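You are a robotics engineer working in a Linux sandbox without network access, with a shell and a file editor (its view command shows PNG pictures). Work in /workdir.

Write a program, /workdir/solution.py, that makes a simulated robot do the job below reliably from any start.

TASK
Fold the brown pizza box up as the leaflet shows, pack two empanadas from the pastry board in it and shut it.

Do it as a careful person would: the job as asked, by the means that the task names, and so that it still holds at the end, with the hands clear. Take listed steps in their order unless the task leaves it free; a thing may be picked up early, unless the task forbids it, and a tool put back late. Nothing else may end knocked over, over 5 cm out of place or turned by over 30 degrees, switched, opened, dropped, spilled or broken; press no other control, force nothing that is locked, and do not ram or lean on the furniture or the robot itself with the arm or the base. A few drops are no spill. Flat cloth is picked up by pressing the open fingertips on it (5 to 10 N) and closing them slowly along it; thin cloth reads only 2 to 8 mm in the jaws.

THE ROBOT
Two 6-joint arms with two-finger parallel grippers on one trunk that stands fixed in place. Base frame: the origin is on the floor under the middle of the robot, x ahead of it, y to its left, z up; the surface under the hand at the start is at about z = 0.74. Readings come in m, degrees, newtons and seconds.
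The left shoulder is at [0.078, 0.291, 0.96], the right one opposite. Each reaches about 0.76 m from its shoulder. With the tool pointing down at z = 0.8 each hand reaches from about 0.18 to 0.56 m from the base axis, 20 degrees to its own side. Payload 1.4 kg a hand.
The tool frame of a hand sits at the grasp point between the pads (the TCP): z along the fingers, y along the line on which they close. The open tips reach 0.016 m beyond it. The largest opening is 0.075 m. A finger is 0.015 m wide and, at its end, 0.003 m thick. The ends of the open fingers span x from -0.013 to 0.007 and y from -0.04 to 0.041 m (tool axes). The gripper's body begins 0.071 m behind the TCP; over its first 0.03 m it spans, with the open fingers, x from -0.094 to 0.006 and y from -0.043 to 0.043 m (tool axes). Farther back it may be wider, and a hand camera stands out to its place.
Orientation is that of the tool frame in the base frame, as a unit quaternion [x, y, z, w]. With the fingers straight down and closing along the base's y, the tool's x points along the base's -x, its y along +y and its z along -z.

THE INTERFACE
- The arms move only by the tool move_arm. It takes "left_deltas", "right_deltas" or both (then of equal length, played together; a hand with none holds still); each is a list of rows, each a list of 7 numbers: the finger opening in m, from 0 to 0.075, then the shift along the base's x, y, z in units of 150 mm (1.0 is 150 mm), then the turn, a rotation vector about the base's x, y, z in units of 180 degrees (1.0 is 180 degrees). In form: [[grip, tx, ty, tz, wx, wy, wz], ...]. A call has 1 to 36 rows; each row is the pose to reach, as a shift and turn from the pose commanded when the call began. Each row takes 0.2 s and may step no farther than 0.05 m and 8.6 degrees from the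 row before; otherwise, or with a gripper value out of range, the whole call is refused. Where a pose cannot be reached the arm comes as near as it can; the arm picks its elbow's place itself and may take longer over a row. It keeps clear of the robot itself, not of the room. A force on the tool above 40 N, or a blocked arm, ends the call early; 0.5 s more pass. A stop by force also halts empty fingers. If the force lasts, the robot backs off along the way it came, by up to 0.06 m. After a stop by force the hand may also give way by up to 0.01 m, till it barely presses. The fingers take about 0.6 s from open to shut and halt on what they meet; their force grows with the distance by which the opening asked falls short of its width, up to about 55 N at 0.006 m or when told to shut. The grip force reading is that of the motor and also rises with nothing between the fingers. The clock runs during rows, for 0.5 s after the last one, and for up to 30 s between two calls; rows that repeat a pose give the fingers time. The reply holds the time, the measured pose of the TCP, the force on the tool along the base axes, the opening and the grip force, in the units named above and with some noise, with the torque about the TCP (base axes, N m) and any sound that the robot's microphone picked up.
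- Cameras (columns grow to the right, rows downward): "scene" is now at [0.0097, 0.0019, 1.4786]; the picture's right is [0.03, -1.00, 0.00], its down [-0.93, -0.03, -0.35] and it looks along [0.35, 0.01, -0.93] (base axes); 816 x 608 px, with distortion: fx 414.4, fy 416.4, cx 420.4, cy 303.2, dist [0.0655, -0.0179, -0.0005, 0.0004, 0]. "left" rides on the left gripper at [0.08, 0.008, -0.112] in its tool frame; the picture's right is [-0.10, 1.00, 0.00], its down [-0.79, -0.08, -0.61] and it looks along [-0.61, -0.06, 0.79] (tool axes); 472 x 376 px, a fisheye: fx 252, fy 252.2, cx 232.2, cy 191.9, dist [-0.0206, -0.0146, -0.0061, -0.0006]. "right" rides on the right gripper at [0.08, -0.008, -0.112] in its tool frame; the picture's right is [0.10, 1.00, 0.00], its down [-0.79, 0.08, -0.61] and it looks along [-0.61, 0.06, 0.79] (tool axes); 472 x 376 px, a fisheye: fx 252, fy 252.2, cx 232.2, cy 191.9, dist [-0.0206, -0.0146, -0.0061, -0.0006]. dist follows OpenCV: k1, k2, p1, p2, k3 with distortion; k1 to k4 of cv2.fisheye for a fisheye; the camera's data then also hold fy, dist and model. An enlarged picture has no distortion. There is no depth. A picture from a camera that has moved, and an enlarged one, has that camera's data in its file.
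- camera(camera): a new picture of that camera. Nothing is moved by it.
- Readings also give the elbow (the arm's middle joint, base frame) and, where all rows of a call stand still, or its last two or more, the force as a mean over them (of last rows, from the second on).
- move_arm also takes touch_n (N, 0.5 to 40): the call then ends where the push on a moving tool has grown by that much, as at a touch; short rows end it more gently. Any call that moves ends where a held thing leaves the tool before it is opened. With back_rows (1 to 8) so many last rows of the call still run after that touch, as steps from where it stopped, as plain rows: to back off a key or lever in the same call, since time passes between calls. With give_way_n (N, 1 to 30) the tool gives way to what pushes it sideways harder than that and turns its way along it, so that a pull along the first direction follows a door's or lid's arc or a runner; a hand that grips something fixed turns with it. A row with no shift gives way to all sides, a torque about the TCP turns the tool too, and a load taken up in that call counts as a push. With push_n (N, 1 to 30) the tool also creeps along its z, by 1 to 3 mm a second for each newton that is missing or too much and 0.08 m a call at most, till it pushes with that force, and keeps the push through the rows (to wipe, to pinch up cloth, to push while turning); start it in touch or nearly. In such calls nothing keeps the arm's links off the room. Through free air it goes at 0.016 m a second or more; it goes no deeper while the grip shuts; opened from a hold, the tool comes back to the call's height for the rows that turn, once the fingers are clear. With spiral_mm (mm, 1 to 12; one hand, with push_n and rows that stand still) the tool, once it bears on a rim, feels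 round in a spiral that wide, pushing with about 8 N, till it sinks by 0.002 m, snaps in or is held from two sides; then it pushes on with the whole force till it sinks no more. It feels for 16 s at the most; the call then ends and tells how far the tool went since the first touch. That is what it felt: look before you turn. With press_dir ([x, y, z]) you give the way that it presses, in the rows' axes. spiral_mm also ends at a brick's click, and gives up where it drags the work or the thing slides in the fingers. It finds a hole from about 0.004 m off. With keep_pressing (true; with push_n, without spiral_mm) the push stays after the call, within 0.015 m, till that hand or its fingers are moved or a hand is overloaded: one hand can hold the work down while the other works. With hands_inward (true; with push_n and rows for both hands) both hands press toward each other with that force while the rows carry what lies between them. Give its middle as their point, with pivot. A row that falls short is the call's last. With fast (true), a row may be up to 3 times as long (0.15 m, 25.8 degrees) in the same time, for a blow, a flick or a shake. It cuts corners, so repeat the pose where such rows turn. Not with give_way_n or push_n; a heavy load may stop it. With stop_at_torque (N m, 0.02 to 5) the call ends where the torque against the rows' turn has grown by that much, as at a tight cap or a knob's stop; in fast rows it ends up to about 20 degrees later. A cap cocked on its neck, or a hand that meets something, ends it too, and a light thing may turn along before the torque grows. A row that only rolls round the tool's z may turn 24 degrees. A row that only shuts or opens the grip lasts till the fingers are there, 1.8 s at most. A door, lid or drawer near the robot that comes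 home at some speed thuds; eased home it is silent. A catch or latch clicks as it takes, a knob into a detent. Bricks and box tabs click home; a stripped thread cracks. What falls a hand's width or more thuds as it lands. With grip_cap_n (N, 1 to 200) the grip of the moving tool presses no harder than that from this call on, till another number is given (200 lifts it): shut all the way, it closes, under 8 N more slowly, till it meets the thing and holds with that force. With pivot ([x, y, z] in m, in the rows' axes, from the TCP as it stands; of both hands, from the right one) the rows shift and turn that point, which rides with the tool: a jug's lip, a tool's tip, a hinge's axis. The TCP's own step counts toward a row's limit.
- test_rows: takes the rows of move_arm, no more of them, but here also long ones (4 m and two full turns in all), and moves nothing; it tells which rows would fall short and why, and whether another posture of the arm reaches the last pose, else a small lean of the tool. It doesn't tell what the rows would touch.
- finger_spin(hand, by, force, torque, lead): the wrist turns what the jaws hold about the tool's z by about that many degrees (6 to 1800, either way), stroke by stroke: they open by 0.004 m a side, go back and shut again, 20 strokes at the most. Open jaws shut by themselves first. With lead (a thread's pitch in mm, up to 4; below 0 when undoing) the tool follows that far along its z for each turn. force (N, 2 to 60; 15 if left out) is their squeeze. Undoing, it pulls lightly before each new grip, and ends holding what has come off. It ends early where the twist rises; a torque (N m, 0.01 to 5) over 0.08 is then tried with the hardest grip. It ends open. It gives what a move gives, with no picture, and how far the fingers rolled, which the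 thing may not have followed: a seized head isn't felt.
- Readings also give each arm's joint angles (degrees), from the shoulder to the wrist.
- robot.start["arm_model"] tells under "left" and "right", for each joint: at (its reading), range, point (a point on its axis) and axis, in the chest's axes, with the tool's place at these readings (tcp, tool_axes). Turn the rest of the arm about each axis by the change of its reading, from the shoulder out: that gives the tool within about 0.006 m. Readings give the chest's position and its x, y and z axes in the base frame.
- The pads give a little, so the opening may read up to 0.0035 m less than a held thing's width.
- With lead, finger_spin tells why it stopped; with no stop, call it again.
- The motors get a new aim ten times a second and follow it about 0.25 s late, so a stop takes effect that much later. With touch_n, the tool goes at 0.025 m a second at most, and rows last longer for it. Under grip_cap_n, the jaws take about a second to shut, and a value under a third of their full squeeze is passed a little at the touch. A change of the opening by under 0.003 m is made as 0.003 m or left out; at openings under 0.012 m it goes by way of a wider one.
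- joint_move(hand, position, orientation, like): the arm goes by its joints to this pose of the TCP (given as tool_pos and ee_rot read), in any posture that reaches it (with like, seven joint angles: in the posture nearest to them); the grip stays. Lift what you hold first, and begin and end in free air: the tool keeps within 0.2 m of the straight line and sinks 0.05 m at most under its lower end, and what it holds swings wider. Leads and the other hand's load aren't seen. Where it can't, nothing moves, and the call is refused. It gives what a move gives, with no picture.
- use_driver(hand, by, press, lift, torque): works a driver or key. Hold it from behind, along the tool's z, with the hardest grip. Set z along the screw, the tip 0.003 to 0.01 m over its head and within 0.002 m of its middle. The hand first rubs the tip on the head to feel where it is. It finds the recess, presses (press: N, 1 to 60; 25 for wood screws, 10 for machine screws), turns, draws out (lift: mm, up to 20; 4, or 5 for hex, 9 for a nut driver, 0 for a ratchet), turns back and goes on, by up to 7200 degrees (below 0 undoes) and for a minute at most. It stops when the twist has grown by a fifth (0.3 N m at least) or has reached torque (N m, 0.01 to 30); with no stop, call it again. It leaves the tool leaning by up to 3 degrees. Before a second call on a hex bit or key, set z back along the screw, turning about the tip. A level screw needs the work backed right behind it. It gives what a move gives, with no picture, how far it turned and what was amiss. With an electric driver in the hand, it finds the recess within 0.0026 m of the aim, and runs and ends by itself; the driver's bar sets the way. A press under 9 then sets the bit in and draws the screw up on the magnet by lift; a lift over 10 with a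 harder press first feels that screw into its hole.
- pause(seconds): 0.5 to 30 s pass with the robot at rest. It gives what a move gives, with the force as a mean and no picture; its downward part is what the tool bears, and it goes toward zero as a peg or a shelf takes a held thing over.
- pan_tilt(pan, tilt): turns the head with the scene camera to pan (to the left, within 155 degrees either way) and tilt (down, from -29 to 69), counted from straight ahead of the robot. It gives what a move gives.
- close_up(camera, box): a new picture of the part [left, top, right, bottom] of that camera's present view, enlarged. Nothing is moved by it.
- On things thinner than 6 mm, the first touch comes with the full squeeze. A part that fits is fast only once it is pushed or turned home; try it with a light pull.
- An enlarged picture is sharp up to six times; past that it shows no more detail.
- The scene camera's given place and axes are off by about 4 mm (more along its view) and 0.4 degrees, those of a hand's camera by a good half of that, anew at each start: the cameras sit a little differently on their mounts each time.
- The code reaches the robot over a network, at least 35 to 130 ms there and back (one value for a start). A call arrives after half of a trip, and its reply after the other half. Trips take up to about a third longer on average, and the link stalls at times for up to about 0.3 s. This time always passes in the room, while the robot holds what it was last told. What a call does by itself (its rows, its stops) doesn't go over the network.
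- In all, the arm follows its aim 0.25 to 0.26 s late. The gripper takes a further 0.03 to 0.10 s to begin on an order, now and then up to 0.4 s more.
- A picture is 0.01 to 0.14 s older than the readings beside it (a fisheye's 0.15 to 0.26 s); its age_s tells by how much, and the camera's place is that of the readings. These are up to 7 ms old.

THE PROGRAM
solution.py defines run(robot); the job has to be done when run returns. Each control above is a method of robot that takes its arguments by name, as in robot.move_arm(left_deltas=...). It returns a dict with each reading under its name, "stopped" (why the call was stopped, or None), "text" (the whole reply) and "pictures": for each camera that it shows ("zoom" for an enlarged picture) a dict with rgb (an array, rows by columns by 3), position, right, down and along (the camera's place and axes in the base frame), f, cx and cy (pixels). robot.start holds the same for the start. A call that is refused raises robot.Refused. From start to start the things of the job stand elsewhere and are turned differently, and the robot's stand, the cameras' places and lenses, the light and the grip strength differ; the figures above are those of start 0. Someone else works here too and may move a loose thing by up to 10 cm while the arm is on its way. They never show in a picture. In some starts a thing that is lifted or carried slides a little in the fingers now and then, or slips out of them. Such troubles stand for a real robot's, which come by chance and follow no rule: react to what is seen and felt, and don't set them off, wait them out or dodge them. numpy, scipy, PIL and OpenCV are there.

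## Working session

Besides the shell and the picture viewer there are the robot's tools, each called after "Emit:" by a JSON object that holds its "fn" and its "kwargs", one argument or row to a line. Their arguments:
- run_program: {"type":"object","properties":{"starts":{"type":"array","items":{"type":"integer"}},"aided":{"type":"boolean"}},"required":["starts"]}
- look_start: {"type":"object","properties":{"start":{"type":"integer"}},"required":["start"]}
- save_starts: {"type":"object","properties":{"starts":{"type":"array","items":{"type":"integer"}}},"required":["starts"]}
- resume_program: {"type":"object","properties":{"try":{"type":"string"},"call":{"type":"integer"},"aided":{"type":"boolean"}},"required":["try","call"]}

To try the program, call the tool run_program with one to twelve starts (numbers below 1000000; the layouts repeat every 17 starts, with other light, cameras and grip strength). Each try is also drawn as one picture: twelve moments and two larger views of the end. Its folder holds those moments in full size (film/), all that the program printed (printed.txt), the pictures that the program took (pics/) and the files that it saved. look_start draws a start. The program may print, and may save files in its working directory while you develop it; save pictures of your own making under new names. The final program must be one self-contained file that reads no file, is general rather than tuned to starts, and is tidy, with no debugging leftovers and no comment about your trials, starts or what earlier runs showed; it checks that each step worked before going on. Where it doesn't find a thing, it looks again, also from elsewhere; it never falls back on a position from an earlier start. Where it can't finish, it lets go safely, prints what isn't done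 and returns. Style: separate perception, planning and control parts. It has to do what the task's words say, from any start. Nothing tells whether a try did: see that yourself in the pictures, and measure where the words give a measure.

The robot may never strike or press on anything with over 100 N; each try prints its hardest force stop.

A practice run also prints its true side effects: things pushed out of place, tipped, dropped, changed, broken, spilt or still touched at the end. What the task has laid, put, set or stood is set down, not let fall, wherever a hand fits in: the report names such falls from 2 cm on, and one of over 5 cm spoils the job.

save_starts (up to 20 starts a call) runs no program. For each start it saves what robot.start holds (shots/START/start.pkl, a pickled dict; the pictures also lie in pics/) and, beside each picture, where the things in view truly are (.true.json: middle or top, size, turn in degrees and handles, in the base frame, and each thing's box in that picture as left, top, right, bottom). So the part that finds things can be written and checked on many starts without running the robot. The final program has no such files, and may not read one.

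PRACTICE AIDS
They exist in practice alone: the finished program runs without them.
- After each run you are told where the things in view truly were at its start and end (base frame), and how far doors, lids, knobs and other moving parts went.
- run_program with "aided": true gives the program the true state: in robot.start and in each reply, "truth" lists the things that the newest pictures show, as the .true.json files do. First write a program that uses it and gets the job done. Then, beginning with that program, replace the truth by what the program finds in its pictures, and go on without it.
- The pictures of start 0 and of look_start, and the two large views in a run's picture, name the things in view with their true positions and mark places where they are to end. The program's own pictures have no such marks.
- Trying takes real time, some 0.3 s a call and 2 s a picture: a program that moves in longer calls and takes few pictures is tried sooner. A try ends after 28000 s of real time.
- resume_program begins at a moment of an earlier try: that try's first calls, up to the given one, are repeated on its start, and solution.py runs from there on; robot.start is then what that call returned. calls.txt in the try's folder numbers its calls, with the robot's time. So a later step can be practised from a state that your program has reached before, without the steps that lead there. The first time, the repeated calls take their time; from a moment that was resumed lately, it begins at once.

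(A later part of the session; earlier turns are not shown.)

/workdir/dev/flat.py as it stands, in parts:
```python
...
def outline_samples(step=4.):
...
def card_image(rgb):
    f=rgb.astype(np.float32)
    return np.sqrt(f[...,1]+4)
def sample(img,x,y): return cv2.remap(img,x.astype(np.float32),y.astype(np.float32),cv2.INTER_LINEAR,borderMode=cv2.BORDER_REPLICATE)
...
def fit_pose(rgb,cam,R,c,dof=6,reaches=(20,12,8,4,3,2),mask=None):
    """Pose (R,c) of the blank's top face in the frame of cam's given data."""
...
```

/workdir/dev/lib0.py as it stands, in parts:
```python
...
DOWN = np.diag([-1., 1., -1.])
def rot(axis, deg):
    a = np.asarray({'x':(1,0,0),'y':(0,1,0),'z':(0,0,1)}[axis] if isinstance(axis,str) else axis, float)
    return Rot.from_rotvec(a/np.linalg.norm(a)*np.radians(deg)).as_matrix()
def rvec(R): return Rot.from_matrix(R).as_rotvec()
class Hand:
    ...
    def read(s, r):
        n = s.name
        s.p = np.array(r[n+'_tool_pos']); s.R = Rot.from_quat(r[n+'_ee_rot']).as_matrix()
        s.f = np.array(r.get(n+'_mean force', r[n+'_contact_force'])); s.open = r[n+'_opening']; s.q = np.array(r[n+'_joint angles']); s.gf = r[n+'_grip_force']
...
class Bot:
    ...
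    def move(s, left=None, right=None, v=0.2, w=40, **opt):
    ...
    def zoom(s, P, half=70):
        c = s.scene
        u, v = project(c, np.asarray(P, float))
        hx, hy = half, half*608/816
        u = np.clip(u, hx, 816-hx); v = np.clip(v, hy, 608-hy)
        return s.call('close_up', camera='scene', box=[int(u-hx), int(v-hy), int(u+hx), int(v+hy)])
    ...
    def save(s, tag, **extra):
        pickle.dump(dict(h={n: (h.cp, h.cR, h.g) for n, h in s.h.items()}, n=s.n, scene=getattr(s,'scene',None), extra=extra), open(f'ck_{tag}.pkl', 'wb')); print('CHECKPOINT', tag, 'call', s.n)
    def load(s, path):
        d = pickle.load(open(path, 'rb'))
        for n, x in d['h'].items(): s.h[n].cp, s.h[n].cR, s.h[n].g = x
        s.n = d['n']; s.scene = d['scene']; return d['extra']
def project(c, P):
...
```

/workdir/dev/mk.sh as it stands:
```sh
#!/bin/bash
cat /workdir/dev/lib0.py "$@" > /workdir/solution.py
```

```bash
cd /workdir; cat > dev/an1.py <<'E'
import sys,json; exec(open('dev/lib0.py').read()); exec(open('dev/flat.py').read())
from PIL import Image
def coarse(rgb,cam,R,c):
    # search small camera rotations
    img=cv2.GaussianBlur(card_image(rgb),(0,0),1.5); P0,N0,E=outline_samples(8); best=(-1e9,)
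    o=np.asarray(cam['position'])
    P=P0@R.T+c; N=N0@R.T
    ui=np.stack(project(cam,P-0.004*N),1); uo=np.stack(project(cam,P+0.004*N),1); m=np.array([cam['cx'],cam['cy']])
    for a in np.arange(-8,8.1,2):
        M=rot('z',a)[:2,:2]
        for dx in range(-32,33,3):
            dy=np.arange(-32,33,3)[:,None]
            A=(ui-m)@M.T+m; B=(uo-m)@M.T+m
            s=np.clip(sample(img,A[:,0]+dx+0*dy,A[:,1]+dy)-sample(img,B[:,0]+dx+0*dy,B[:,1]+dy),-1,2).sum(1)
            if s.max()>best[0]: best=(s.max(),a,dx,dy[s.argmax(),0])
    _,a,dx,dy=best
    Q=Rot.from_rotvec(np.array(cam['along'])*np.radians(a)+np.array(cam['down'])*dx/cam['f']-np.array(cam['right'])*dy/cam['f']).as_matrix()
    return Q@R,o+Q@(c-o)
if __name__=='__main__':
  ims=[]; out={}
  for run in ('005_start16','005_start3'):
    d=pickle.load(open(f'runs/{run}/log.pkl','rb')); T={t['name']:t for t in d['start']['truth']}
    c0=np.array(T['brown pizza box']['centre']); c0[2]=0.743; R0=rot('z',T['brown pizza box']['yaw'])
    import glob; f=glob.glob(f'runs/{run}/pics/*zoom.png')[0]; cam=json.load(open(f[:-3]+'json')); 
    R,c,i=fit_pose(np.array(Image.open(f).convert('RGB')),cam,R0,c0,3); print(run,'scene',(c-c0)*1000,np.degrees(rvec(R@R0.T)),i['n'],i['rms'])
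    R,c,i=fit_pose(np.array(Image.open(f).convert('RGB')),cam,R,c,6); print(run,'scene6',(c-c0)*1000,np.degrees(rvec(R@R0.T)),i['n'],i['rms'])
    print({int(e):round(float(np.mean(i['res'][(i['E']==e)&i['inl']])),2) for e in set(i['E'][i['inl']])})
    for l in d['log']:
        cam=l['pic']; R,c=coarse(cam['rgb'],cam,R0,c0); R,c,i=fit_pose(cam['rgb'],cam,R,c,6,(8,6,4,3,2))
        Q=R0@R.T; pt=c0+Q@(l['p']-c); l['tp']=pt; l['tR']=Q@l['R']; l['n']=i['n']
        print(l['name'],i['n'],round(i['rms'],2),'dp',np.round((pt-l['p'])*1000,1),'dr',np.round(np.degrees(rvec(Q)),1),'tool',np.round(np.degrees(l['R'].T@rvec(Q)),1),l['q'])
        im=cam['rgb'].copy()
        for (x,y),k in zip(np.stack(project(cam,i['P']),1),i['inl']): cv2.circle(im,(int(x+.5),int(y+.5)),1,(0,255,0) if k else (255,0,0),-1)
        ims.append(im)
    out[run]=d
  pickle.dump(out,open('dev/calib.pkl','wb'))
  Image.fromarray(np.vstack([np.hstack(ims[k:k+4]) for k in (0,8,20)])).save('pics/s.png')
E
python3 dev/an1.py
```

```text
005_start16 scene [-0.5264 -4.0278  0.    ] [ 0.      0.     -0.2307] 287 0.4002737476180567
005_start16 scene6 [ 0.6008 -3.6121 -1.8052] [ 0.1901  0.1811 -0.1327] 293 0.24213918271310747
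{0: -0.07, 2: -0.11, 4: 0.06, 5: 0.33, 9: 0.23, 10: 0.2, 11: 0.14, 12: 0.32, 14: -0.19, 16: 0.32, 17: -0.02, 18: 0.1, 21: 0.23, 22: -0.03, 23: -0.13, 24: 0.05, 25: 0.03, 26: 0.18, 27: 0.03, 29: 0.13, 30: -0.06}
left 243 0.21 dp [-4.2  4.2  3.9] dr [ 2.4 -0.5 -0.8] tool [-2.4 -0.4  0.8] [ 13.   23.3   0.  114.8  41.9  90.2  12.4]
left 160 0.27 dp [-0.1  4.2  4.2] dr [ 2.3 -1.5  0.1] tool [-2.8  0.3 -0.1] [ 24.3  32.5   0.  106.5  40.9  90.1 -14.1]
left 125 0.19 dp [2.  4.7 4.8] dr [ 2.1 -1.5 -0. ] tool [-1.8  1.8 -0. ] [ 24.3  26.2   0.  114.2  40.9  90.1 -54.2]
left 198 0.14 dp [-3.9  1.   2.3] dr [ 2.4 -1.2 -1.8] tool [-1.2 -2.5  1.8] [ 23.2  30.9   0.  105.3  43.9  90.   61.4]
left 173 0.18 dp [-3.9 -2.3  1.8] dr [ 2.4 -0.5 -1.1] tool [-0.4 -2.4  1.2] [  5.3  19.2   0.  111.5  49.2  90.3  74.2]
left 275 0.25 dp [-1.   2.3  3.6] dr [ 1.9 -1.8 -0.3] tool [-1.8 -1.8  0.2] [32.  28.   0.  96.8 55.7 99.  33.3]
left 189 0.22 dp [-4.2  3.2  4.3] dr [ 2.5 -1.   0.1] tool [-2.5  0.8  0.3] [ 22.1  22.3   0.  113.6  34.2  96.2 -17.3]
left 150 0.28 dp [2.9 2.3 8.3] dr [ 1.8 -1.6 -0.2] tool [-1.9  1.5  0.3] [ 38.7  33.1   0.  111.2  34.  110.5 -42.1]
left 202 0.15 dp [-3.8  0.5  2.3] dr [ 2.5 -1.2 -1.8] tool [-1.2 -2.7  1.5] [23.4 34.2  0.  92.  59.5 95.3 61.9]
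left 174 0.15 dp [-5.7 -0.8  1.2] dr [ 2.8 -0.8 -1.5] tool [-0.3 -2.9  1.6] [ 22.7  26.4   0.  104.1  46.9  92.8  90.9]
left 242 0.23 dp [-2.9  1.3  4.3] dr [ 2.1 -1.  -0.5] tool [-2.1 -1.1  0.3] [ 19.4  28.4   0.  109.1  44.6  95.9  20.8]
left 172 0.24 dp [-1.1  3.4  2.7] dr [ 2.8 -0.9 -0.1] tool [-2.7  1.1  0.3] [  9.8  31.9   0.   99.1  47.2  74.3 -29.3]
left 165 0.21 dp [-0.9  5.5  3.8] dr [ 2.2 -0.4  0.4] tool [-0.9  2.1  0.2] [ 22.3  13.4   0.  121.8  28.9  86.5 -54.6]
left 204 0.17 dp [-6.2  0.8  0.1] dr [ 2.7 -0.6 -1. ] tool [-1.7 -1.9  1.6] [  7.3  16.3   0.  115.6  35.8  83.7  47.3]
right 174 0.22 dp [-2.3 -3.8  1.1] dr [-2.8  0.8  4.1] tool [ 2.8  0.9 -4.1] [34.5 36.6  0.  86.6 56.3 89.3 34. ]
right 123 0.16 dp [ 1.2 -1.6 -1.9] dr [-2.6 -0.   4.2] tool [ 2.  -1.6 -4.2] [37.4 36.5  0.  83.1 59.4 89.6 76.6]
right 171 0.2 dp [ 0.4 -4.1  0.6] dr [-2.6  0.4  3.6] tool [ 1.9  1.9 -3.5] [36.5 34.3  0.  90.2 57.3 89.6 -2.5]
right 154 0.29 dp [10.  -8.  -2.8] dr [-2.6  0.   3.6] tool [ 0.1  2.7 -3.5] [ 49.1  29.9   0.  106.4  45.6  89.5 -39.6]
right 92 0.18 dp [ 7.2 -6.1  1.3] dr [-2.7  0.   3.6] tool [-1.7  2.2 -3.5] [ 43.6  21.8   0.  119.2  41.   89.6 -85.6]
right 203 0.19 dp [-1.4 -3.2 -1.1] dr [-3.5  0.3  4.4] tool [ 2.4  0.2 -5.1] [ 40.7  23.8   0.  104.8  42.4 100.   38. ]
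right 123 0.14 dp [-1.4 -1.4 -3.3] dr [-3.5 -0.4  4.2] tool [ 2.3 -1.9 -4.6] [ 35.2  25.6   0.  102.   43.7  89.7  74.3]
right 165 0.19 dp [ 5.1 -6.8 -0.1] dr [-2.9 -0.2  3.6] tool [ 2.3  1.3 -3.7] [53.8 44.   0.  80.8 56.4 96.2 14.9]
right 157 0.22 dp [ 7.5 -8.4  2.1] dr [-3.6  0.1  3.2] tool [ 0.5  2.9 -3.8] [ 59.2  38.1   0.   90.   55.2 105.2 -30.2]
right 135 0.15 dp [ 8.5 -3.6  3.2] dr [-3.1 -0.9  3.4] tool [-0.3  3.  -3.6] [ 58.9  38.3   0.   91.1  57.1 104.6 -70.2]
right 162 0.23 dp [-1.2 -4.5  0.1] dr [-2.8  0.5  4.6] tool [ 2.9  0.7 -4.4] [33.4 36.3  0.  94.  50.7 86.8 32. ]
right 104 0.18 dp [ 0.2 -4.1 -1.6] dr [-3.3  1.   4.4] tool [ 2.2 -1.  -5. ] [ 40.7  18.4   0.  121.8  34.8 101.4  78.4]
right 210 0.14 dp [ 4.4 -4.6  0.7] dr [-2.7 -0.2  3.3] tool [ 2.3  1.1 -3.5] [44.6 48.3  0.  64.2 68.8 98.1  6.1]
right 168 0.18 dp [ 3.5 -8.3 -0.7] dr [-3.4 -0.3  3.4] tool [-0.1  3.3 -3.5] [ 44.4  35.3   0.   93.7  43.7  85.3 -44.2]
005_start3 scene [-3.6077  7.0857  0.    ] [0.     0.     0.3519] 261 0.3950114272025048
005_start3 scene6 [-4.1981  6.1081  1.2289] [0.3692 0.3459 0.4847] 293 0.1725042157628338
{0: 0.0, 2: -0.07, 4: -0.02, 5: 0.21, 9: -0.23, 10: 0.14, 11: 0.12, 12: 0.28, 14: -0.15, 16: 0.19, 17: 0.07, 18: -0.04, 21: 0.01, 22: -0.21, 23: -0.34, 24: -0.04, 25: 0.06, 26: 0.12, 27: 0.06, 29: 0.05, 30: -0.04}
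left 239 0.23 dp [-0.2  1.8  2.9] dr [-0.5  0.9 -2.9] tool [0.5 0.9 2.9] [  9.1  23.9   0.  114.2  41.9  90.2   8.3]
left 148 0.25 dp [ 2.9 -0.4  1.9] dr [-0.2  0.1 -1.6] tool [ 0.2 -0.   1.6] [ 20.9  32.1   0.  107.7  40.9  90.  -17.5]
left 118 0.22 dp [ 2.5 -3.2  0.9] dr [-0.4  0.3 -1.9] tool [ 0.4 -0.3  1.9] [ 20.7  25.6   0.  114.8  40.8  90.1 -57.9]
left 179 0.16 dp [-0.1  3.3  2.4] dr [-0.3  0.2 -3.7] tool [0.1 0.4 3.7] [ 19.8  30.5   0.  105.5  43.2  90.   58.2]
left 159 0.19 dp [-0.7  0.7  2.4] dr [-0.6  0.  -3.2] tool [0.2 0.6 3.2] [  1.6  20.1   0.  110.4  48.9  90.2  70.3]
left 256 0.22 dp [3.2 1.9 2.2] dr [-0.4  0.6 -2. ] tool [0.6 0.3 2. ] [28.7 26.6  0.  98.9 54.2 98.9 29.8]
left 189 0.23 dp [-0.3 -1.7  1.4] dr [ 0.4  0.6 -2.1] tool [0.3 0.4 2.2] [ 18.4  21.8   0.  114.2  33.7  95.2 -21.1]
left 140 0.24 dp [ 0.4 -2.7  0.3] dr [ 0.3  1.2 -1.7] tool [0.7 0.  2. ] [ 35.3  31.9   0.  113.9  32.9 110.4 -45.8]
left 193 0.16 dp [0.2 2.9 1.8] dr [-0.2  0.5 -3.5] tool [-0.   0.1  3.5] [20.1 33.5  0.  92.8 58.5 95.3 58.4]
left 180 0.17 dp [-4.6  3.4  1.5] dr [ 0.2  0.7 -3.7] tool [-0.6  0.2  3.8] [ 19.3  26.2   0.  104.3  46.8  92.7  87.4]
left 239 0.26 dp [ 1.7 -0.   2.9] dr [-0.7  0.6 -2.3] tool [0.7 0.4 2.3] [ 15.9  28.2   0.  109.7  44.   95.7  17.1]
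left 161 0.21 dp [ 4.7 -1.8  2.7] dr [ 0.2 -1.1 -1.8] tool [-0.5 -0.3  2. ] [  6.7  33.1   0.   97.5  48.7  74.2 -32.8]
left 158 0.22 dp [ 0.1 -3.5  2. ] dr [ 0.2  0.4 -2.2] tool [ 0.8 -0.1  2.1] [ 18.4  13.6   0.  121.8  29.4  85.5 -58.4]
left 186 0.16 dp [-0.8  2.4  1.3] dr [ 0.3 -0.3 -3.6] tool [0.3 0.4 3.6] [  3.7  16.9   0.  114.   36.2  82.8  43.4]
right 183 0.22 dp [-6.9  3.4  2.2] dr [ 2.6  0.1 -1.5] tool [-2.6  0.1  1.5] [34.1 36.8  0.  86.5 56.7 89.5 33.6]
right 124 0.2 dp [-2.7  6.7  0.6] dr [ 3.2 -2.1 -1.1] tool [-3.8  0.4  1.1] [37.  36.9  0.  83.5 59.4 89.5 75.8]
right 168 0.21 dp [-5.5  9.8 -1.7] dr [ 3.5 -0.9 -2.5] tool [-2.2 -2.9  2.4] [36.4 33.9  0.  90.9 56.9 89.5 -2.8]
right 131 0.18 dp [-7.2  7.8 -4.5] dr [ 3.1 -0.1 -2.5] tool [-0.1 -3.2  2.4] [ 48.7  29.3   0.  107.1  45.2  89.5 -40. ]
right 77 0.4 dp [-10.3   8.4   4. ] dr [ 1.1 -0.5 -3.6] tool [ 1.1 -0.6  3.5] [ 43.5  21.1   0.  120.3  40.3  89.6 -85.7]
right 217 0.26 dp [-5.1 10.6  1.7] dr [ 3.7 -0.9  0.5] tool [-3.6 -1.   0.4] [ 40.5  23.3   0.  105.6  42.1  99.9  37.6]
right 136 0.19 dp [-4.1  7.4  2.3] dr [ 2.6 -2.4 -0.1] tool [-3.5 -0.2  0.2] [ 34.9  25.1   0.  102.5  43.7  89.6  73.6]
right 150 0.24 dp [-6.6 10.5 -2.2] dr [ 3.9  0.2 -2.5] tool [-3.2 -2.   2.7] [53.5 43.8  0.  81.6 56.2 96.2 14.9]
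right 142 0.33 dp [-9.9  6.6 -3.9] dr [ 3.1  1.  -2.8] tool [-1.6 -2.5  3.1] [ 59.1  37.4   0.   90.8  55.  105.4 -30.4]
right 150 0.21 dp [-11.1   7.2  -3.9] dr [ 3.9 -0.5 -2.7] tool [ 2.  -2.8  3.4] [ 58.8  37.4   0.   92.1  56.7 104.7 -70.2]
right 162 0.28 dp [-4.5  5.7  1.9] dr [ 2.6 -0.9 -0.4] tool [-2.6 -1.   0.2] [33.1 35.9  0.  94.6 50.7 87.  31.3]
right 104 0.2 dp [-4.3  7.7  2.6] dr [4.  0.1 0.5] tool [-3.1  2.5  0.2] [ 40.3  17.8   0.  122.4  34.9 101.4  78.2]
right 216 0.23 dp [-3.4  9.9 -3.6] dr [ 4.2 -1.5 -2.7] tool [-2.4 -3.3  3.2] [44.3 47.9  0.  65.2 68.3 98.3  5.9]
right 178 0.19 dp [-8.   4.9  0.2] dr [ 2.7 -0.1 -2.1] tool [ 0.4 -2.6  2.2] [ 44.1  34.6   0.   94.4  43.5  85.5 -44.2]
```

View /workdir/pics/s.png

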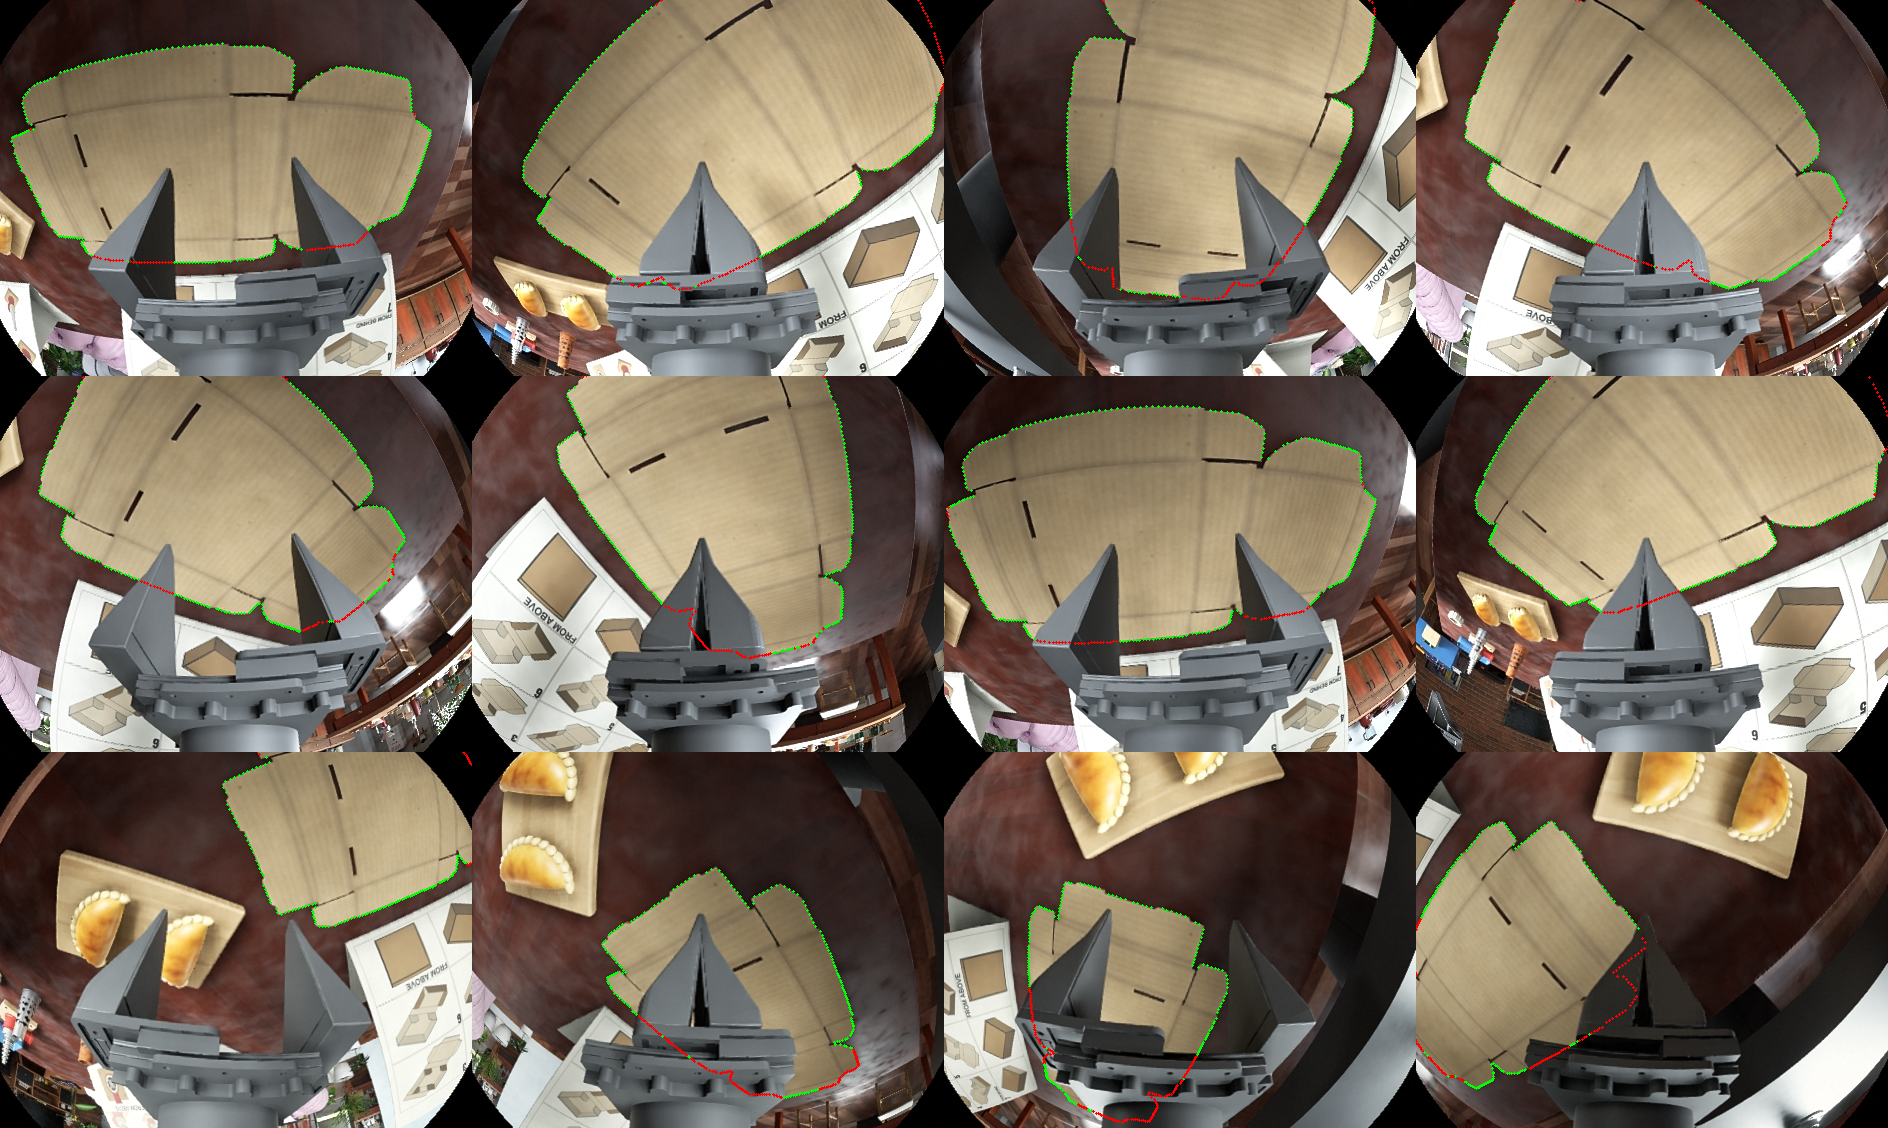

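```bash
cd /workdir; cat > dev/kin.py <<'E'
J6=[0,1,3,4,5,6]
def rodr(a,t):
    K=np.array([[0,-a[2],a[1]],[a[2],0,-a[0]],[-a[1],a[0],0]]); return np.eye(3)+np.sin(t)*K+(1-np.cos(t))*(K@K)
class Kin:
    def __init__(s,start,name):
        m=start['arm_model'][name]; o=np.array(start['chest position']); A=np.array(start['chest axes']).T
        s.at=np.radians(np.array(m['at'])[J6]); s.lim=np.radians(np.array(m['range'])[J6])
        s.pt=np.array(m['point'])[J6]@A.T+o; ax=np.array(m['axis'])[J6]@A.T; s.ax=ax/np.linalg.norm(ax,axis=1)[:,None]
        s.p0=A@np.array(m['tcp'])+o; s.R0=Rot.from_matrix(A@np.array(m['tool_axes']).T).as_matrix()
    def fk(s,q,full=False):
        R=np.eye(3); t=np.zeros(3); P=[];A=[]
        for i in range(6):
            P.append(R@s.pt[i]+t); A.append(R@s.ax[i])
            Q=rodr(s.ax[i],q[i]-s.at[i]); t=t+R@(s.pt[i]-Q@s.pt[i]); R=R@Q
        p=R@s.p0+t; R=R@s.R0
        if not full: return p,R
        P=np.array(P);A=np.array(A)
        return p,R,np.vstack([np.cross(A,p-P).T,A.T]),P
    def ik(s,p,R,q=None,margin=2):
        q=(s.at if q is None else q).copy(); m=np.radians(margin)
        for it in range(60):
            p1,R1,J,_=s.fk(q,True); e=np.r_[p-p1,0.2*rvec(R@R1.T)]; J[3:]*=0.2
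            if np.linalg.norm(e)<2e-4: return q,True
            d=np.linalg.solve(J.T@J+1e-4*np.eye(6),J.T@e); d*=min(1,0.4/np.abs(d).max())
            q1=np.clip(q+d,s.lim[:,0]+m,s.lim[:,1]-m)
            if np.abs(q1-q).max()<1e-4: break
            q=q1
        return q,False
E
cat > dev/an2.py <<'E'
exec(open('dev/lib0.py').read()); exec(open('dev/kin.py').read())
from scipy.optimize import least_squares
D=pickle.load(open('dev/calib.pkl','rb'))
for run,d in D.items():
  for name in ('left','right'):
    K=Kin(d['start'],name); L=[l for l in d['log'] if l['name']==name and l['n']>100]
    for l in L:
        l['qq']=np.radians(l['q'][J6]); l['qc']=K.ik(l['cp'],l['cR'],l['qq'])[0]
    print(run,name,'fk err',np.round(np.std([K.fk(l['qq'])[0]-l['p'] for l in L],0)*1000,2),np.round(np.mean([K.fk(l['qq'])[0]-l['p'] for l in L],0)*1000,2))
    if name=='left' and run.endswith('16'):
        for l in L: print('   track',np.round(np.degrees(l['qq']-l['qc']),2))
    def res(x,mode):
        out=[]
        for l in L:
            q=l['qq']; p0,R0=K.fk(q)
            dq=x[:6].copy()
            if mode>=2: dq+=x[15:21]*np.sin(q)+x[21:27]*np.cos(q)
            p,R=K.fk(q+dq); p=p-p0+l['p']; R=R@R0.T@l['R']
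            p=p+R@x[6:9]; R=R@Rot.from_rotvec(x[9:12]).as_matrix()
            Z=rodr([0,0,1],x[14]); c=np.array([0.39,0.16,0]); p=Z@(p-c)+c+np.r_[x[12:14],0]; R=Z@R
            out.append(np.r_[(l['tp']-p)*1000,np.degrees(rvec(l['tR']@R.T))*3])
        return np.array(out)
    for mode in (1,2):
        pri=np.r_[[0.04]*6,[0.002]*3,[0.005]*3,0.0005,0.0005,0.005,[0.02]*12]
        x=least_squares(lambda x:np.r_[res(x,mode).ravel(),0.7*x/pri],np.zeros(27),x_scale=pri).x
        r=res(x,mode); print(mode,' off',np.round(np.degrees(x[:6]),1),'cam',np.round(x[6:9]*1000,1),np.round(np.degrees(x[9:12]),1),'rms',np.round(r.std(0)/[1,1,1,3,3,3],2))
E
python3 dev/an2.py
```

```text
005_start16 left fk err [0.24 0.2  0.28] [ 0.06 -0.25  0.01]
   track [ 0.04 -0.82 -0.68  1.49  0.19 -0.58]
   track [-0.33 -1.07  0.76  0.21  0.09  1.24]
   track [-0.22  1.64 -0.79  0.44  0.08  1.25]
   track [ 0.2   0.25 -0.8   0.64 -0.   -1.62]
   track [ 0.22  1.28 -0.84 -0.55  0.29 -0.9 ]
   track [-0.14 -1.13  1.11 -0.73 -0.83  1.36]
   track [ 0.38  1.58 -0.76  0.85  0.91  1.57]
   track [-0.17 -1.21  0.95 -0.45 -1.26  1.3 ]
   track [ 0.51  1.82 -0.84  0.59  0.9  -1.26]
   track [ 0.33  1.59 -0.72  0.79  0.64 -1.38]
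   track [ 0.25 -0.89 -1.16  1.02 -0.78  1.4 ]
   track [ 0.42 -1.35  1.07 -0.85  1.16  1.49]
   track [-0.46  1.09 -0.7   0.87 -1.18  1.06]
   track [ 0.41  0.47 -0.62 -0.4   0.91 -1.18]
1  off [ 1.1 -0.4  0.4 -0.   2.6 -0. ] cam [ 2.8  1.8 -2.4] [ 0.  -0.1 -0. ] rms [1.19 0.78 0.48 0.22 0.26 0.65]
2  off [ 0.6 -0.3  0.7  0.7  2.3 -0.4] cam [ 3.   2.4 -1.5] [-0.1 -0.1 -0. ] rms [0.87 0.64 0.44 0.21 0.2  0.31]
005_start16 right fk err [0.19 0.2  0.2 ] [-0.18 -0.05 -0.08]
1  off [ 0.3  1.1 -1.1  1.7  2.1 -3. ] cam [ 3.9  1.4 -1.5] [-0.   0.2 -0.1] rms [2.03 1.37 1.49 0.25 0.38 0.53]
2  off [ 0.7  1.4 -2.9  1.1  1.7 -3.5] cam [ 3.1  1.7 -1.8] [-0.1  0.2 -0.1] rms [1.49 0.88 1.41 0.2  0.33 0.3 ]
005_start3 left fk err [0.27 0.23 0.21] [ 0.37 -0.39 -0.04]
1  off [ 0.  -0.1  0.4 -0.1 -0.4 -2.6] cam [-3.1  0.4 -2.4] [0. 0. 0.] rms [1.32 0.73 0.58 0.26 0.32 0.77]
2  off [-0.2 -0.2  0.3  0.5 -0.2 -3. ] cam [-3.   1.  -1.4] [-0.1  0.   0. ] rms [1.08 0.59 0.53 0.24 0.27 0.34]
005_start3 right fk err [0.17 0.29 0.2 ] [ 0.11 -0.49 -0.15]
1  off [ 0.1 -1.2  2.7 -4.2 -1.9  0.8] cam [-0.8  0.9 -3.6] [-0.3  0.1  0. ] rms [1.38 1.83 1.39 0.52 0.73 1.09]
2  off [ 0.4 -1.7  0.9 -3.6 -1.4  0.6] cam [-0.2  0.4  1.7] [-0.3  0.1  0. ] rms [1.11 1.65 1.38 0.38 0.68 0.62]
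```

```bash
cd /workdir; cat > dev/e3.py <<'E'
def run(robot):
    b=Bot(robot); log=[]
    K={n:Kin(robot.start,n) for n in b.h}
    b.move(left=[([0.33,0.25,0.93],rot('y',-15)@DOWN)],right=[([0.33,-0.2,0.93],rot('y',-15)@DOWN)])
    q={n:K[n].ik(h.cp,h.cR)[0] for n,h in b.h.items()}
    rng=np.random.default_rng(0)
    seq=[4,0,0.5,0.5,-0.5,-0.5,-0.5,-0.5,-0.5,-0.5,-0.5,-0.5,-4,0,4,-1,-1,-1,-1,2,2,-3,-3,0.3,0.3,0.3,3,0.2,0.2,1,-8,8]
    sg=np.array([1,-1,1,1,-1,1])
    for i,d in enumerate(seq):
        k={}
        for n in q:
            q[n]=q[n]+np.radians(d)*sg; k[n]=[K[n].fk(q[n])]
        r=b.move(**k,v=0.1 if i<30 else 0.03)
        log.append({n:dict(qc=q[n],p=h.p,R=h.R,q=h.q,f=h.f,t=np.array(r[n+'_wrist_torque'])) for n,h in b.h.items()})
    pickle.dump(dict(log=log,start=robot.start,seq=seq),open('log.pkl','wb'))
E
dev/mk.sh dev/kin.py dev/e3.py
cat > dev/an3.py <<'E'
exec(open('dev/lib0.py').read()); exec(open('dev/kin.py').read())
import glob
for f in sorted(glob.glob('runs/006*/log.pkl')):
  d=pickle.load(open(f,'rb'))
  for n in ('left','right'):
    K=Kin(d['start'],n); E=[];T=[]
    for s,l in zip(d['seq'],d['log']):
        l=l[n]; q=np.radians(l['q'][J6]); J=K.fk(q,True)[2]; tau=J.T@np.r_[l['f'],l['t']]; e=np.degrees(q-l['qc'])
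        E.append(e);T.append(tau)
        if n=='left' and '16' in f: print(s,np.round(e,1),np.round(tau,2))
    E=np.array(E);T=np.array(T)
    fit=[np.polyfit(np.radians(E[:,i]),T[:,i],1) for i in range(6)]
    print(f,n,'kp',np.round([x[0] for x in fit],1),'b',np.round([x[1] for x in fit],2),'e+',np.round(E[[0,14,26,31]].mean(0),2),'e-',np.round(E[[12,22,30]].mean(0),2))
E
```

```text
(no output)
```

Emit:
{"fn": "run_program", "kwargs": {
  "starts": [16,3]
}}

```text
start 16: the program ran to its end; ended at 38 s after 33 calls; force stops 0; side effects: none; picture: runs/006_start16/film.png
truly, at the start (base frame, m): brown pizza box middle [0.387, 0.152, 0.741], turned -6.0 degrees; empanada middle [0.333, -0.188, 0.769], turned 117.0 degrees; brown pizza box inside top [0.387, 0.153, 0.743], turned -6.0 degrees; empanada middle [0.41, -0.136, 0.769], turned 129.0 degrees; pastry board middle [0.372, -0.162, 0.747], turned 124.0 degrees; brown pizza box left side middle [0.285, 0.163, 0.741], turned to 0.0 degrees (shut 90.0, open 0.0); brown pizza box left front ear middle [0.274, 0.063, 0.741], turned to -0.0 degrees (shut 90.0, open 0.0); brown pizza box front wall middle [0.377, 0.054, 0.741], turned to -0.0 degrees (shut 90.0, open 0.0); brown pizza box wall top middle [0.374, 0.029, 0.741], turned to -0.0 degrees (shut 90.0, open 0.0); brown pizza box inner wall middle [0.372, 0.005, 0.741], turned to 0.0 degrees (shut 90.0, open 0.0); brown pizza box left back ear middle [0.295, 0.26, 0.741], turned to 0.0 degrees (shut 90.0, open 0.0); brown pizza box back wall middle [0.398, 0.249, 0.741], turned to -0.0 degrees (shut 90.0, open 0.0); brown pizza box right side middle [0.49, 0.141, 0.741], turned to 0.0 degrees (shut 90.0, open 0.0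); brown pizza box right front ear middle [0.479, 0.041, 0.741], turned to -0.0 degrees (shut 90.0, open 0.0); brown pizza box right back ear middle [0.5, 0.238, 0.741], turned to 0.0 degrees (shut 90.0, open 0.0); brown pizza box left lid wing middle [0.315, 0.354, 0.741], turned to 0.0 degrees (shut 90.0, open 0.0)
truly, at the end (base frame, m): brown pizza box middle [0.387, 0.152, 0.741], turned -6.0 degrees; empanada middle [0.333, -0.188, 0.769], turned 117.0 degrees; brown pizza box inside top [0.387, 0.153, 0.743], turned -6.0 degrees; empanada middle [0.41, -0.136, 0.769], turned 129.0 degrees; pastry board middle [0.372, -0.162, 0.747], turned 124.0 degrees; brown pizza box left back ear middle [0.295, 0.26, 0.741], turned to 0.0 degrees (shut 90.0, open 0.0); brown pizza box back wall middle [0.398, 0.249, 0.741], turned to -0.0 degrees (shut 90.0, open 0.0); brown pizza box left lid wing middle [0.315, 0.354, 0.741], turned to 0.0 degrees (shut 90.0, open 0.0); brown pizza box left side middle [0.285, 0.163, 0.741], turned to 0.0 degrees (shut 90.0, open 0.0); brown pizza box lid middle [0.408, 0.342, 0.741], turned to 0.0 degrees (shut 90.0, open 0.0); brown pizza box right back ear middle [0.5, 0.238, 0.741], turned to 0.0 degrees (shut 90.0, open 0.0); rusty sieve middle [0.47, -0.38, 0.786], turned -90.0 degrees; brown pizza box right lid wing middle [0.501, 0.335, 0.741], turned to 0.0 degrees (shut 90.0, open 0.0); brown pizza box right side middle [0.49, 0.141, 0.741], turned to 0.0 degrees (shut 90.0, open 0.0); brown pizza box lid flap middle [0.417, 0.43, 0.741], turned to 0.0 degrees (shut 90.0, open 0.0); brown pizza box left front ear middle [0.274, 0.063, 0.741], turned to -0.0 degrees (shut 90.0, open 0.0)
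truly, parts that move: brown pizza box left side turns from 90 (shut) to 0 (open) degrees: 0 at the start, 0 to 0 on the way, 0 at the end; brown pizza box left front ear turns from 90 (shut) to 0 (open) degrees: -0 at the start, -0 to -0 on the way, -0 at the end; brown pizza box front wall turns from 90 (shut) to 0 (open) degrees: -0 at the start, -0 to -0 on the way, -0 at the end; brown pizza box wall top turns from 90 (shut) to 0 (open) degrees: -0 at the start, -0 to -0 on the way, -0 at the end; brown pizza box inner wall turns from 90 (shut) to 0 (open) degrees: 0 at the start, 0 to 0 on the way, 0 at the end; brown pizza box left back ear turns from 90 (shut) to 0 (open) degrees: 0 at the start, 0 to 0 on the way, 0 at the end; brown pizza box back wall turns from 90 (shut) to 0 (open) degrees: -0 at the start, -0 to -0 on the way, -0 at the end; brown pizza box right side turns from 90 (shut) to 0 (open) degrees: 0 at the start, 0 to 0 on the way, 0 at the end

start 3: the program ran to its end; ended at 37 s after 33 calls; force stops 0; side effects: none; picture: runs/006_start3/film.png
truly, at the start (base frame, m): brown pizza box middle [0.393, 0.173, 0.741], turned -12.0 degrees; empanada middle [0.413, -0.222, 0.769], turned -37.0 degrees; brown pizza box inside top [0.393, 0.175, 0.743], turned -12.0 degrees; empanada middle [0.475, -0.153, 0.769], turned -49.0 degrees; new sieve middle [0.41, -0.46, 0.786], turned -90.0 degrees; ring nut middle [0.31, -0.49, 0.75], turned 180.0 degrees; brown pizza box left side middle [0.292, 0.195, 0.741], turned to 0.0 degrees (shut 90.0, open 0.0); brown pizza box front wall middle [0.373, 0.077, 0.741], turned to -0.0 degrees (shut 90.0, open 0.0); brown pizza box left front ear middle [0.272, 0.096,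 0.741], turned to -0.0 degrees (shut 90.0, open 0.0); brown pizza box back wall middle [0.413, 0.27, 0.741], turned to -0.0 degrees (shut 90.0, open 0.0); brown pizza box wall top middle [0.368, 0.053, 0.741], turned to -0.0 degrees (shut 90.0, open 0.0); brown pizza box left back ear middle [0.313, 0.29, 0.741], turned to 0.0 degrees (shut 90.0, open 0.0); brown pizza box right side middle [0.494, 0.152, 0.741], turned to 0.0 degrees (shut 90.0, open 0.0); brown pizza box inner wall middle [0.363, 0.029, 0.741], turned to 0.0 degrees (shut 90.0, open 0.0); brown pizza box right front ear middle [0.473, 0.054, 0.741], turned to -0.0 degrees (shut 90.0, open 0.0); brown pizza box right back ear middle [0.514, 0.248, 0.741], turned to 0.0 degrees (shut 90.0, open 0.0)
truly, at the end (base frame, m): brown pizza box middle [0.393, 0.173, 0.741], turned -12.0 degrees; empanada middle [0.413, -0.222, 0.769], turned -37.0 degrees; brown pizza box inside top [0.393, 0.175, 0.743], turned -12.0 degrees; empanada middle [0.475, -0.153, 0.769], turned -49.0 degrees; brown pizza box left back ear middle [0.313, 0.29, 0.741], turned to 0.0 degrees (shut 90.0, open 0.0); brown pizza box left side middle [0.292, 0.195, 0.741], turned to 0.0 degrees (shut 90.0, open 0.0); brown pizza box back wall middle [0.413, 0.27, 0.741], turned to -0.0 degrees (shut 90.0, open 0.0); pastry board middle [0.444, -0.187, 0.747], turned -42.0 degrees; brown pizza box left lid wing middle [0.342, 0.383, 0.741], turned to 0.0 degrees (shut 90.0, open 0.0); brown pizza box lid middle [0.432, 0.361, 0.741], turned to 0.0 degrees (shut 90.0, open 0.0); brown pizza box left front ear middle [0.272, 0.096, 0.741], turned to -0.0 degrees (shut 90.0, open 0.0); brown pizza box right back ear middle [0.514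, 0.248, 0.741], turned to 0.0 degrees (shut 90.0, open 0.0); brown pizza box front wall middle [0.373, 0.077, 0.741], turned to -0.0 degrees (shut 90.0, open 0.0); brown pizza box right side middle [0.494, 0.152, 0.741], turned to 0.0 degrees (shut 90.0, open 0.0); brown pizza box wall top middle [0.368, 0.053, 0.741], turned to -0.0 degrees (shut 90.0, open 0.0); brown pizza box right lid wing middle [0.524, 0.344, 0.741], turned to 0.0 degrees (shut 90.0, open 0.0)
truly, parts that move: brown pizza box left side turns from 90 (shut) to 0 (open) degrees: 0 at the start, 0 to 0 on the way, 0 at the end; brown pizza box front wall turns from 90 (shut) to 0 (open) degrees: -0 at the start, -0 to -0 on the way, -0 at the end; brown pizza box left front ear turns from 90 (shut) to 0 (open) degrees: -0 at the start, -0 to -0 on the way, -0 at the end; brown pizza box back wall turns from 90 (shut) to 0 (open) degrees: -0 at the start, -0 to -0 on the way, -0 at the end; brown pizza box wall top turns from 90 (shut) to 0 (open) degrees: -0 at the start, -0 to -0 on the way, -0 at the end; brown pizza box left back ear turns from 90 (shut) to 0 (open) degrees: 0 at the start, 0 to 0 on the way, 0 at the end; brown pizza box right side turns from 90 (shut) to 0 (open) degrees: 0 at the start, 0 to 0 on the way, 0 at the end; brown pizza box inner wall turns from 90 (shut) to 0 (open) degrees: 0 at the start, 0 to 0 on the way, 0 at the end
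```

```bash
cd /workdir; python3 dev/an3.py
```

```text
4 [-0.4  0.8 -0.8 -0.7  1.1 -1.2] [ 0.02 -0.57 -1.86 -1.27  0.05 -0.02]
0 [-0.4  0.7 -0.8 -0.6  1.  -0.9] [-0.5  -0.56 -1.96 -1.33  0.39 -0.14]
0.5 [-0.5  1.  -1.1 -0.5  0.8 -1.1] [-0.54 -0.5  -2.28 -1.7   0.39 -0.1 ]
0.5 [-0.7  0.8 -0.8 -0.7  0.8 -0.9] [-0.45 -0.56 -1.92 -1.35  0.37 -0.08]
-0.5 [-0.2  0.4 -0.3 -0.2  0.3 -0.3] [ 0.03 -0.13 -0.39 -0.29  0.    0.02]
-0.5 [ 0.  -0.1  0.2  0.3 -0.1  0.1] [ 0.19 -0.04 -0.15 -0.03 -0.17  0.1 ]
-0.5 [ 0.4 -0.6  0.7  0.6 -0.5  0.6] [ 0.43  0.11  0.3   0.24 -0.39  0.16]
-0.5 [ 0.5 -0.7  1.1  1.  -0.9  0.8] [ 0.59  0.52  1.96  1.41 -0.49  0.15]
-0.5 [ 0.4 -1.1  1.4  0.9 -0.9  0.9] [ 0.48  0.74  2.22  1.4  -0.41  0.1 ]
-0.5 [ 0.6 -0.8  1.   1.1 -0.8  1. ] [ 0.53  0.53  1.86  1.31 -0.45  0.12]
-0.5 [ 0.4 -0.7  1.1  1.1 -0.7  1. ] [ 0.42  0.81  2.19  1.34 -0.36  0.1 ]
-0.5 [ 0.5 -0.8  1.   1.1 -0.8  0.9] [ 0.66  0.78  2.31  1.5  -0.53  0.16]
-4 [ 0.4 -0.9  1.2  1.  -1.2  1. ] [ 0.43  0.78  1.92  1.18 -0.41  0.12]
0 [ 0.4 -0.9  1.2  0.8 -1.   0.8] [ 0.31  0.91  2.43  1.54 -0.33  0.12]
4 [-0.5  1.  -1.  -0.7  0.9 -1. ] [-0.28 -0.7  -2.35 -1.62  0.27 -0.07]
-1 [ 0.2  0.1 -0.   0.4 -0.1  0.2] [ 0.25 -0.26 -0.88 -0.56 -0.18  0.09]
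-1 [ 0.5 -0.9  0.9  0.9 -0.8  1. ] [ 0.37  0.51  1.25  0.82 -0.37  0.14]
-1 [ 0.2 -1.1  1.4  1.  -1.1  0.9] [ 0.32  0.88  2.17  1.28 -0.36  0.13]
-1 [ 0.3 -1.1  1.5  0.8 -1.   0.7] [ 0.08  0.84  2.44  1.64 -0.23  0.11]
2 [-0.4  0.8 -0.4 -1.   0.8 -1. ] [-0.43 -0.19 -1.69 -1.45  0.38 -0.15]
2 [-0.5  1.  -0.9 -0.8  0.9 -1.3] [-0.44 -0.35 -1.76 -1.35  0.38 -0.13]
-3 [ 0.4 -0.9  1.2  0.9 -1.   1.1] [ 0.36  0.89  2.37  1.49 -0.35  0.12]
-3 [ 0.4 -0.9  1.3  0.9 -1.1  1.1] [ 0.22  1.01  2.39  1.45 -0.31  0.11]
0.3 [ 0.2 -0.6  1.   0.5 -0.6  0.6] [ 0.1   0.83  2.33  1.49 -0.23  0.07]
0.3 [ 0.  -0.3  0.7  0.2 -0.3  0.3] [ 0.04  0.47  1.3   0.82 -0.11  0.04]
0.3 [-0.2  0.   0.4 -0.1 -0.1  0. ] [-0.55  0.66  1.38  0.67  0.29 -0.07]
3 [-0.5  0.5 -0.3 -1.1  0.9 -0.9] [-0.37 -0.68 -2.12 -1.45  0.33 -0.09]
0.2 [-0.4  0.7 -0.5 -0.7  0.9 -0.9] [-0.23 -0.35 -1.85 -1.48  0.27 -0.11]
0.2 [-0.6  0.9 -0.7 -0.7  0.6 -1.1] [-0.54 -0.3  -1.53 -1.19  0.42 -0.11]
1 [-0.7  1.  -0.8 -0.7  0.8 -1.2] [-0.42 -0.64 -2.23 -1.58  0.39 -0.12]
-8 [ 0.5 -0.9  1.4  0.9 -1.   1.1] [ 0.16  1.11  2.57  1.58 -0.27  0.09]
8 [-0.5  1.  -0.6 -0.9  0.9 -1. ] [-0.38 -0.64 -2.05 -1.4   0.35 -0.12]
runs/006_start16/log.pkl left kp [ 47.  -41.4 119.2  89.9  21.6   6.4] b [ 0.02  0.14 -0.31 -0.08 -0.01  0.01] e+ [-0.47  0.85 -0.7  -0.89  0.94 -0.99] e- [ 0.44 -0.88  1.27  0.89 -1.11  1.1 ]
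runs/006_start16/log.pkl right kp [ 44.4 -37.3 125.7  90.7  16.8   0.9] b [ 0.06  0.26 -0.18 -0.12  0.03  0.01] e+ [-0.43  1.28 -0.92 -0.91  0.75 -0.82] e- [ 0.22 -0.86  1.18  1.15 -1.11  0.85]
runs/006_start3/log.pkl left kp [ 45.8 -43.6 131.8  84.   19.7   6.6] b [ 0.    0.3  -0.1   0.02  0.03 -0.  ] e+ [-0.46  1.15 -0.9  -1.02  0.97 -0.93] e- [ 0.41 -0.87  1.2   1.15 -1.27  0.97]
runs/006_start3/log.pkl right kp [ 41.6 -44.7 121.8  76.8  18.2   2.9] b [-0.01  0.34  0.06 -0.09 -0.02  0.  ] e+ [-0.4   1.09 -1.   -1.01  1.   -0.92] e- [ 0.37 -0.63  0.98  1.29 -0.98  0.9 ]
```

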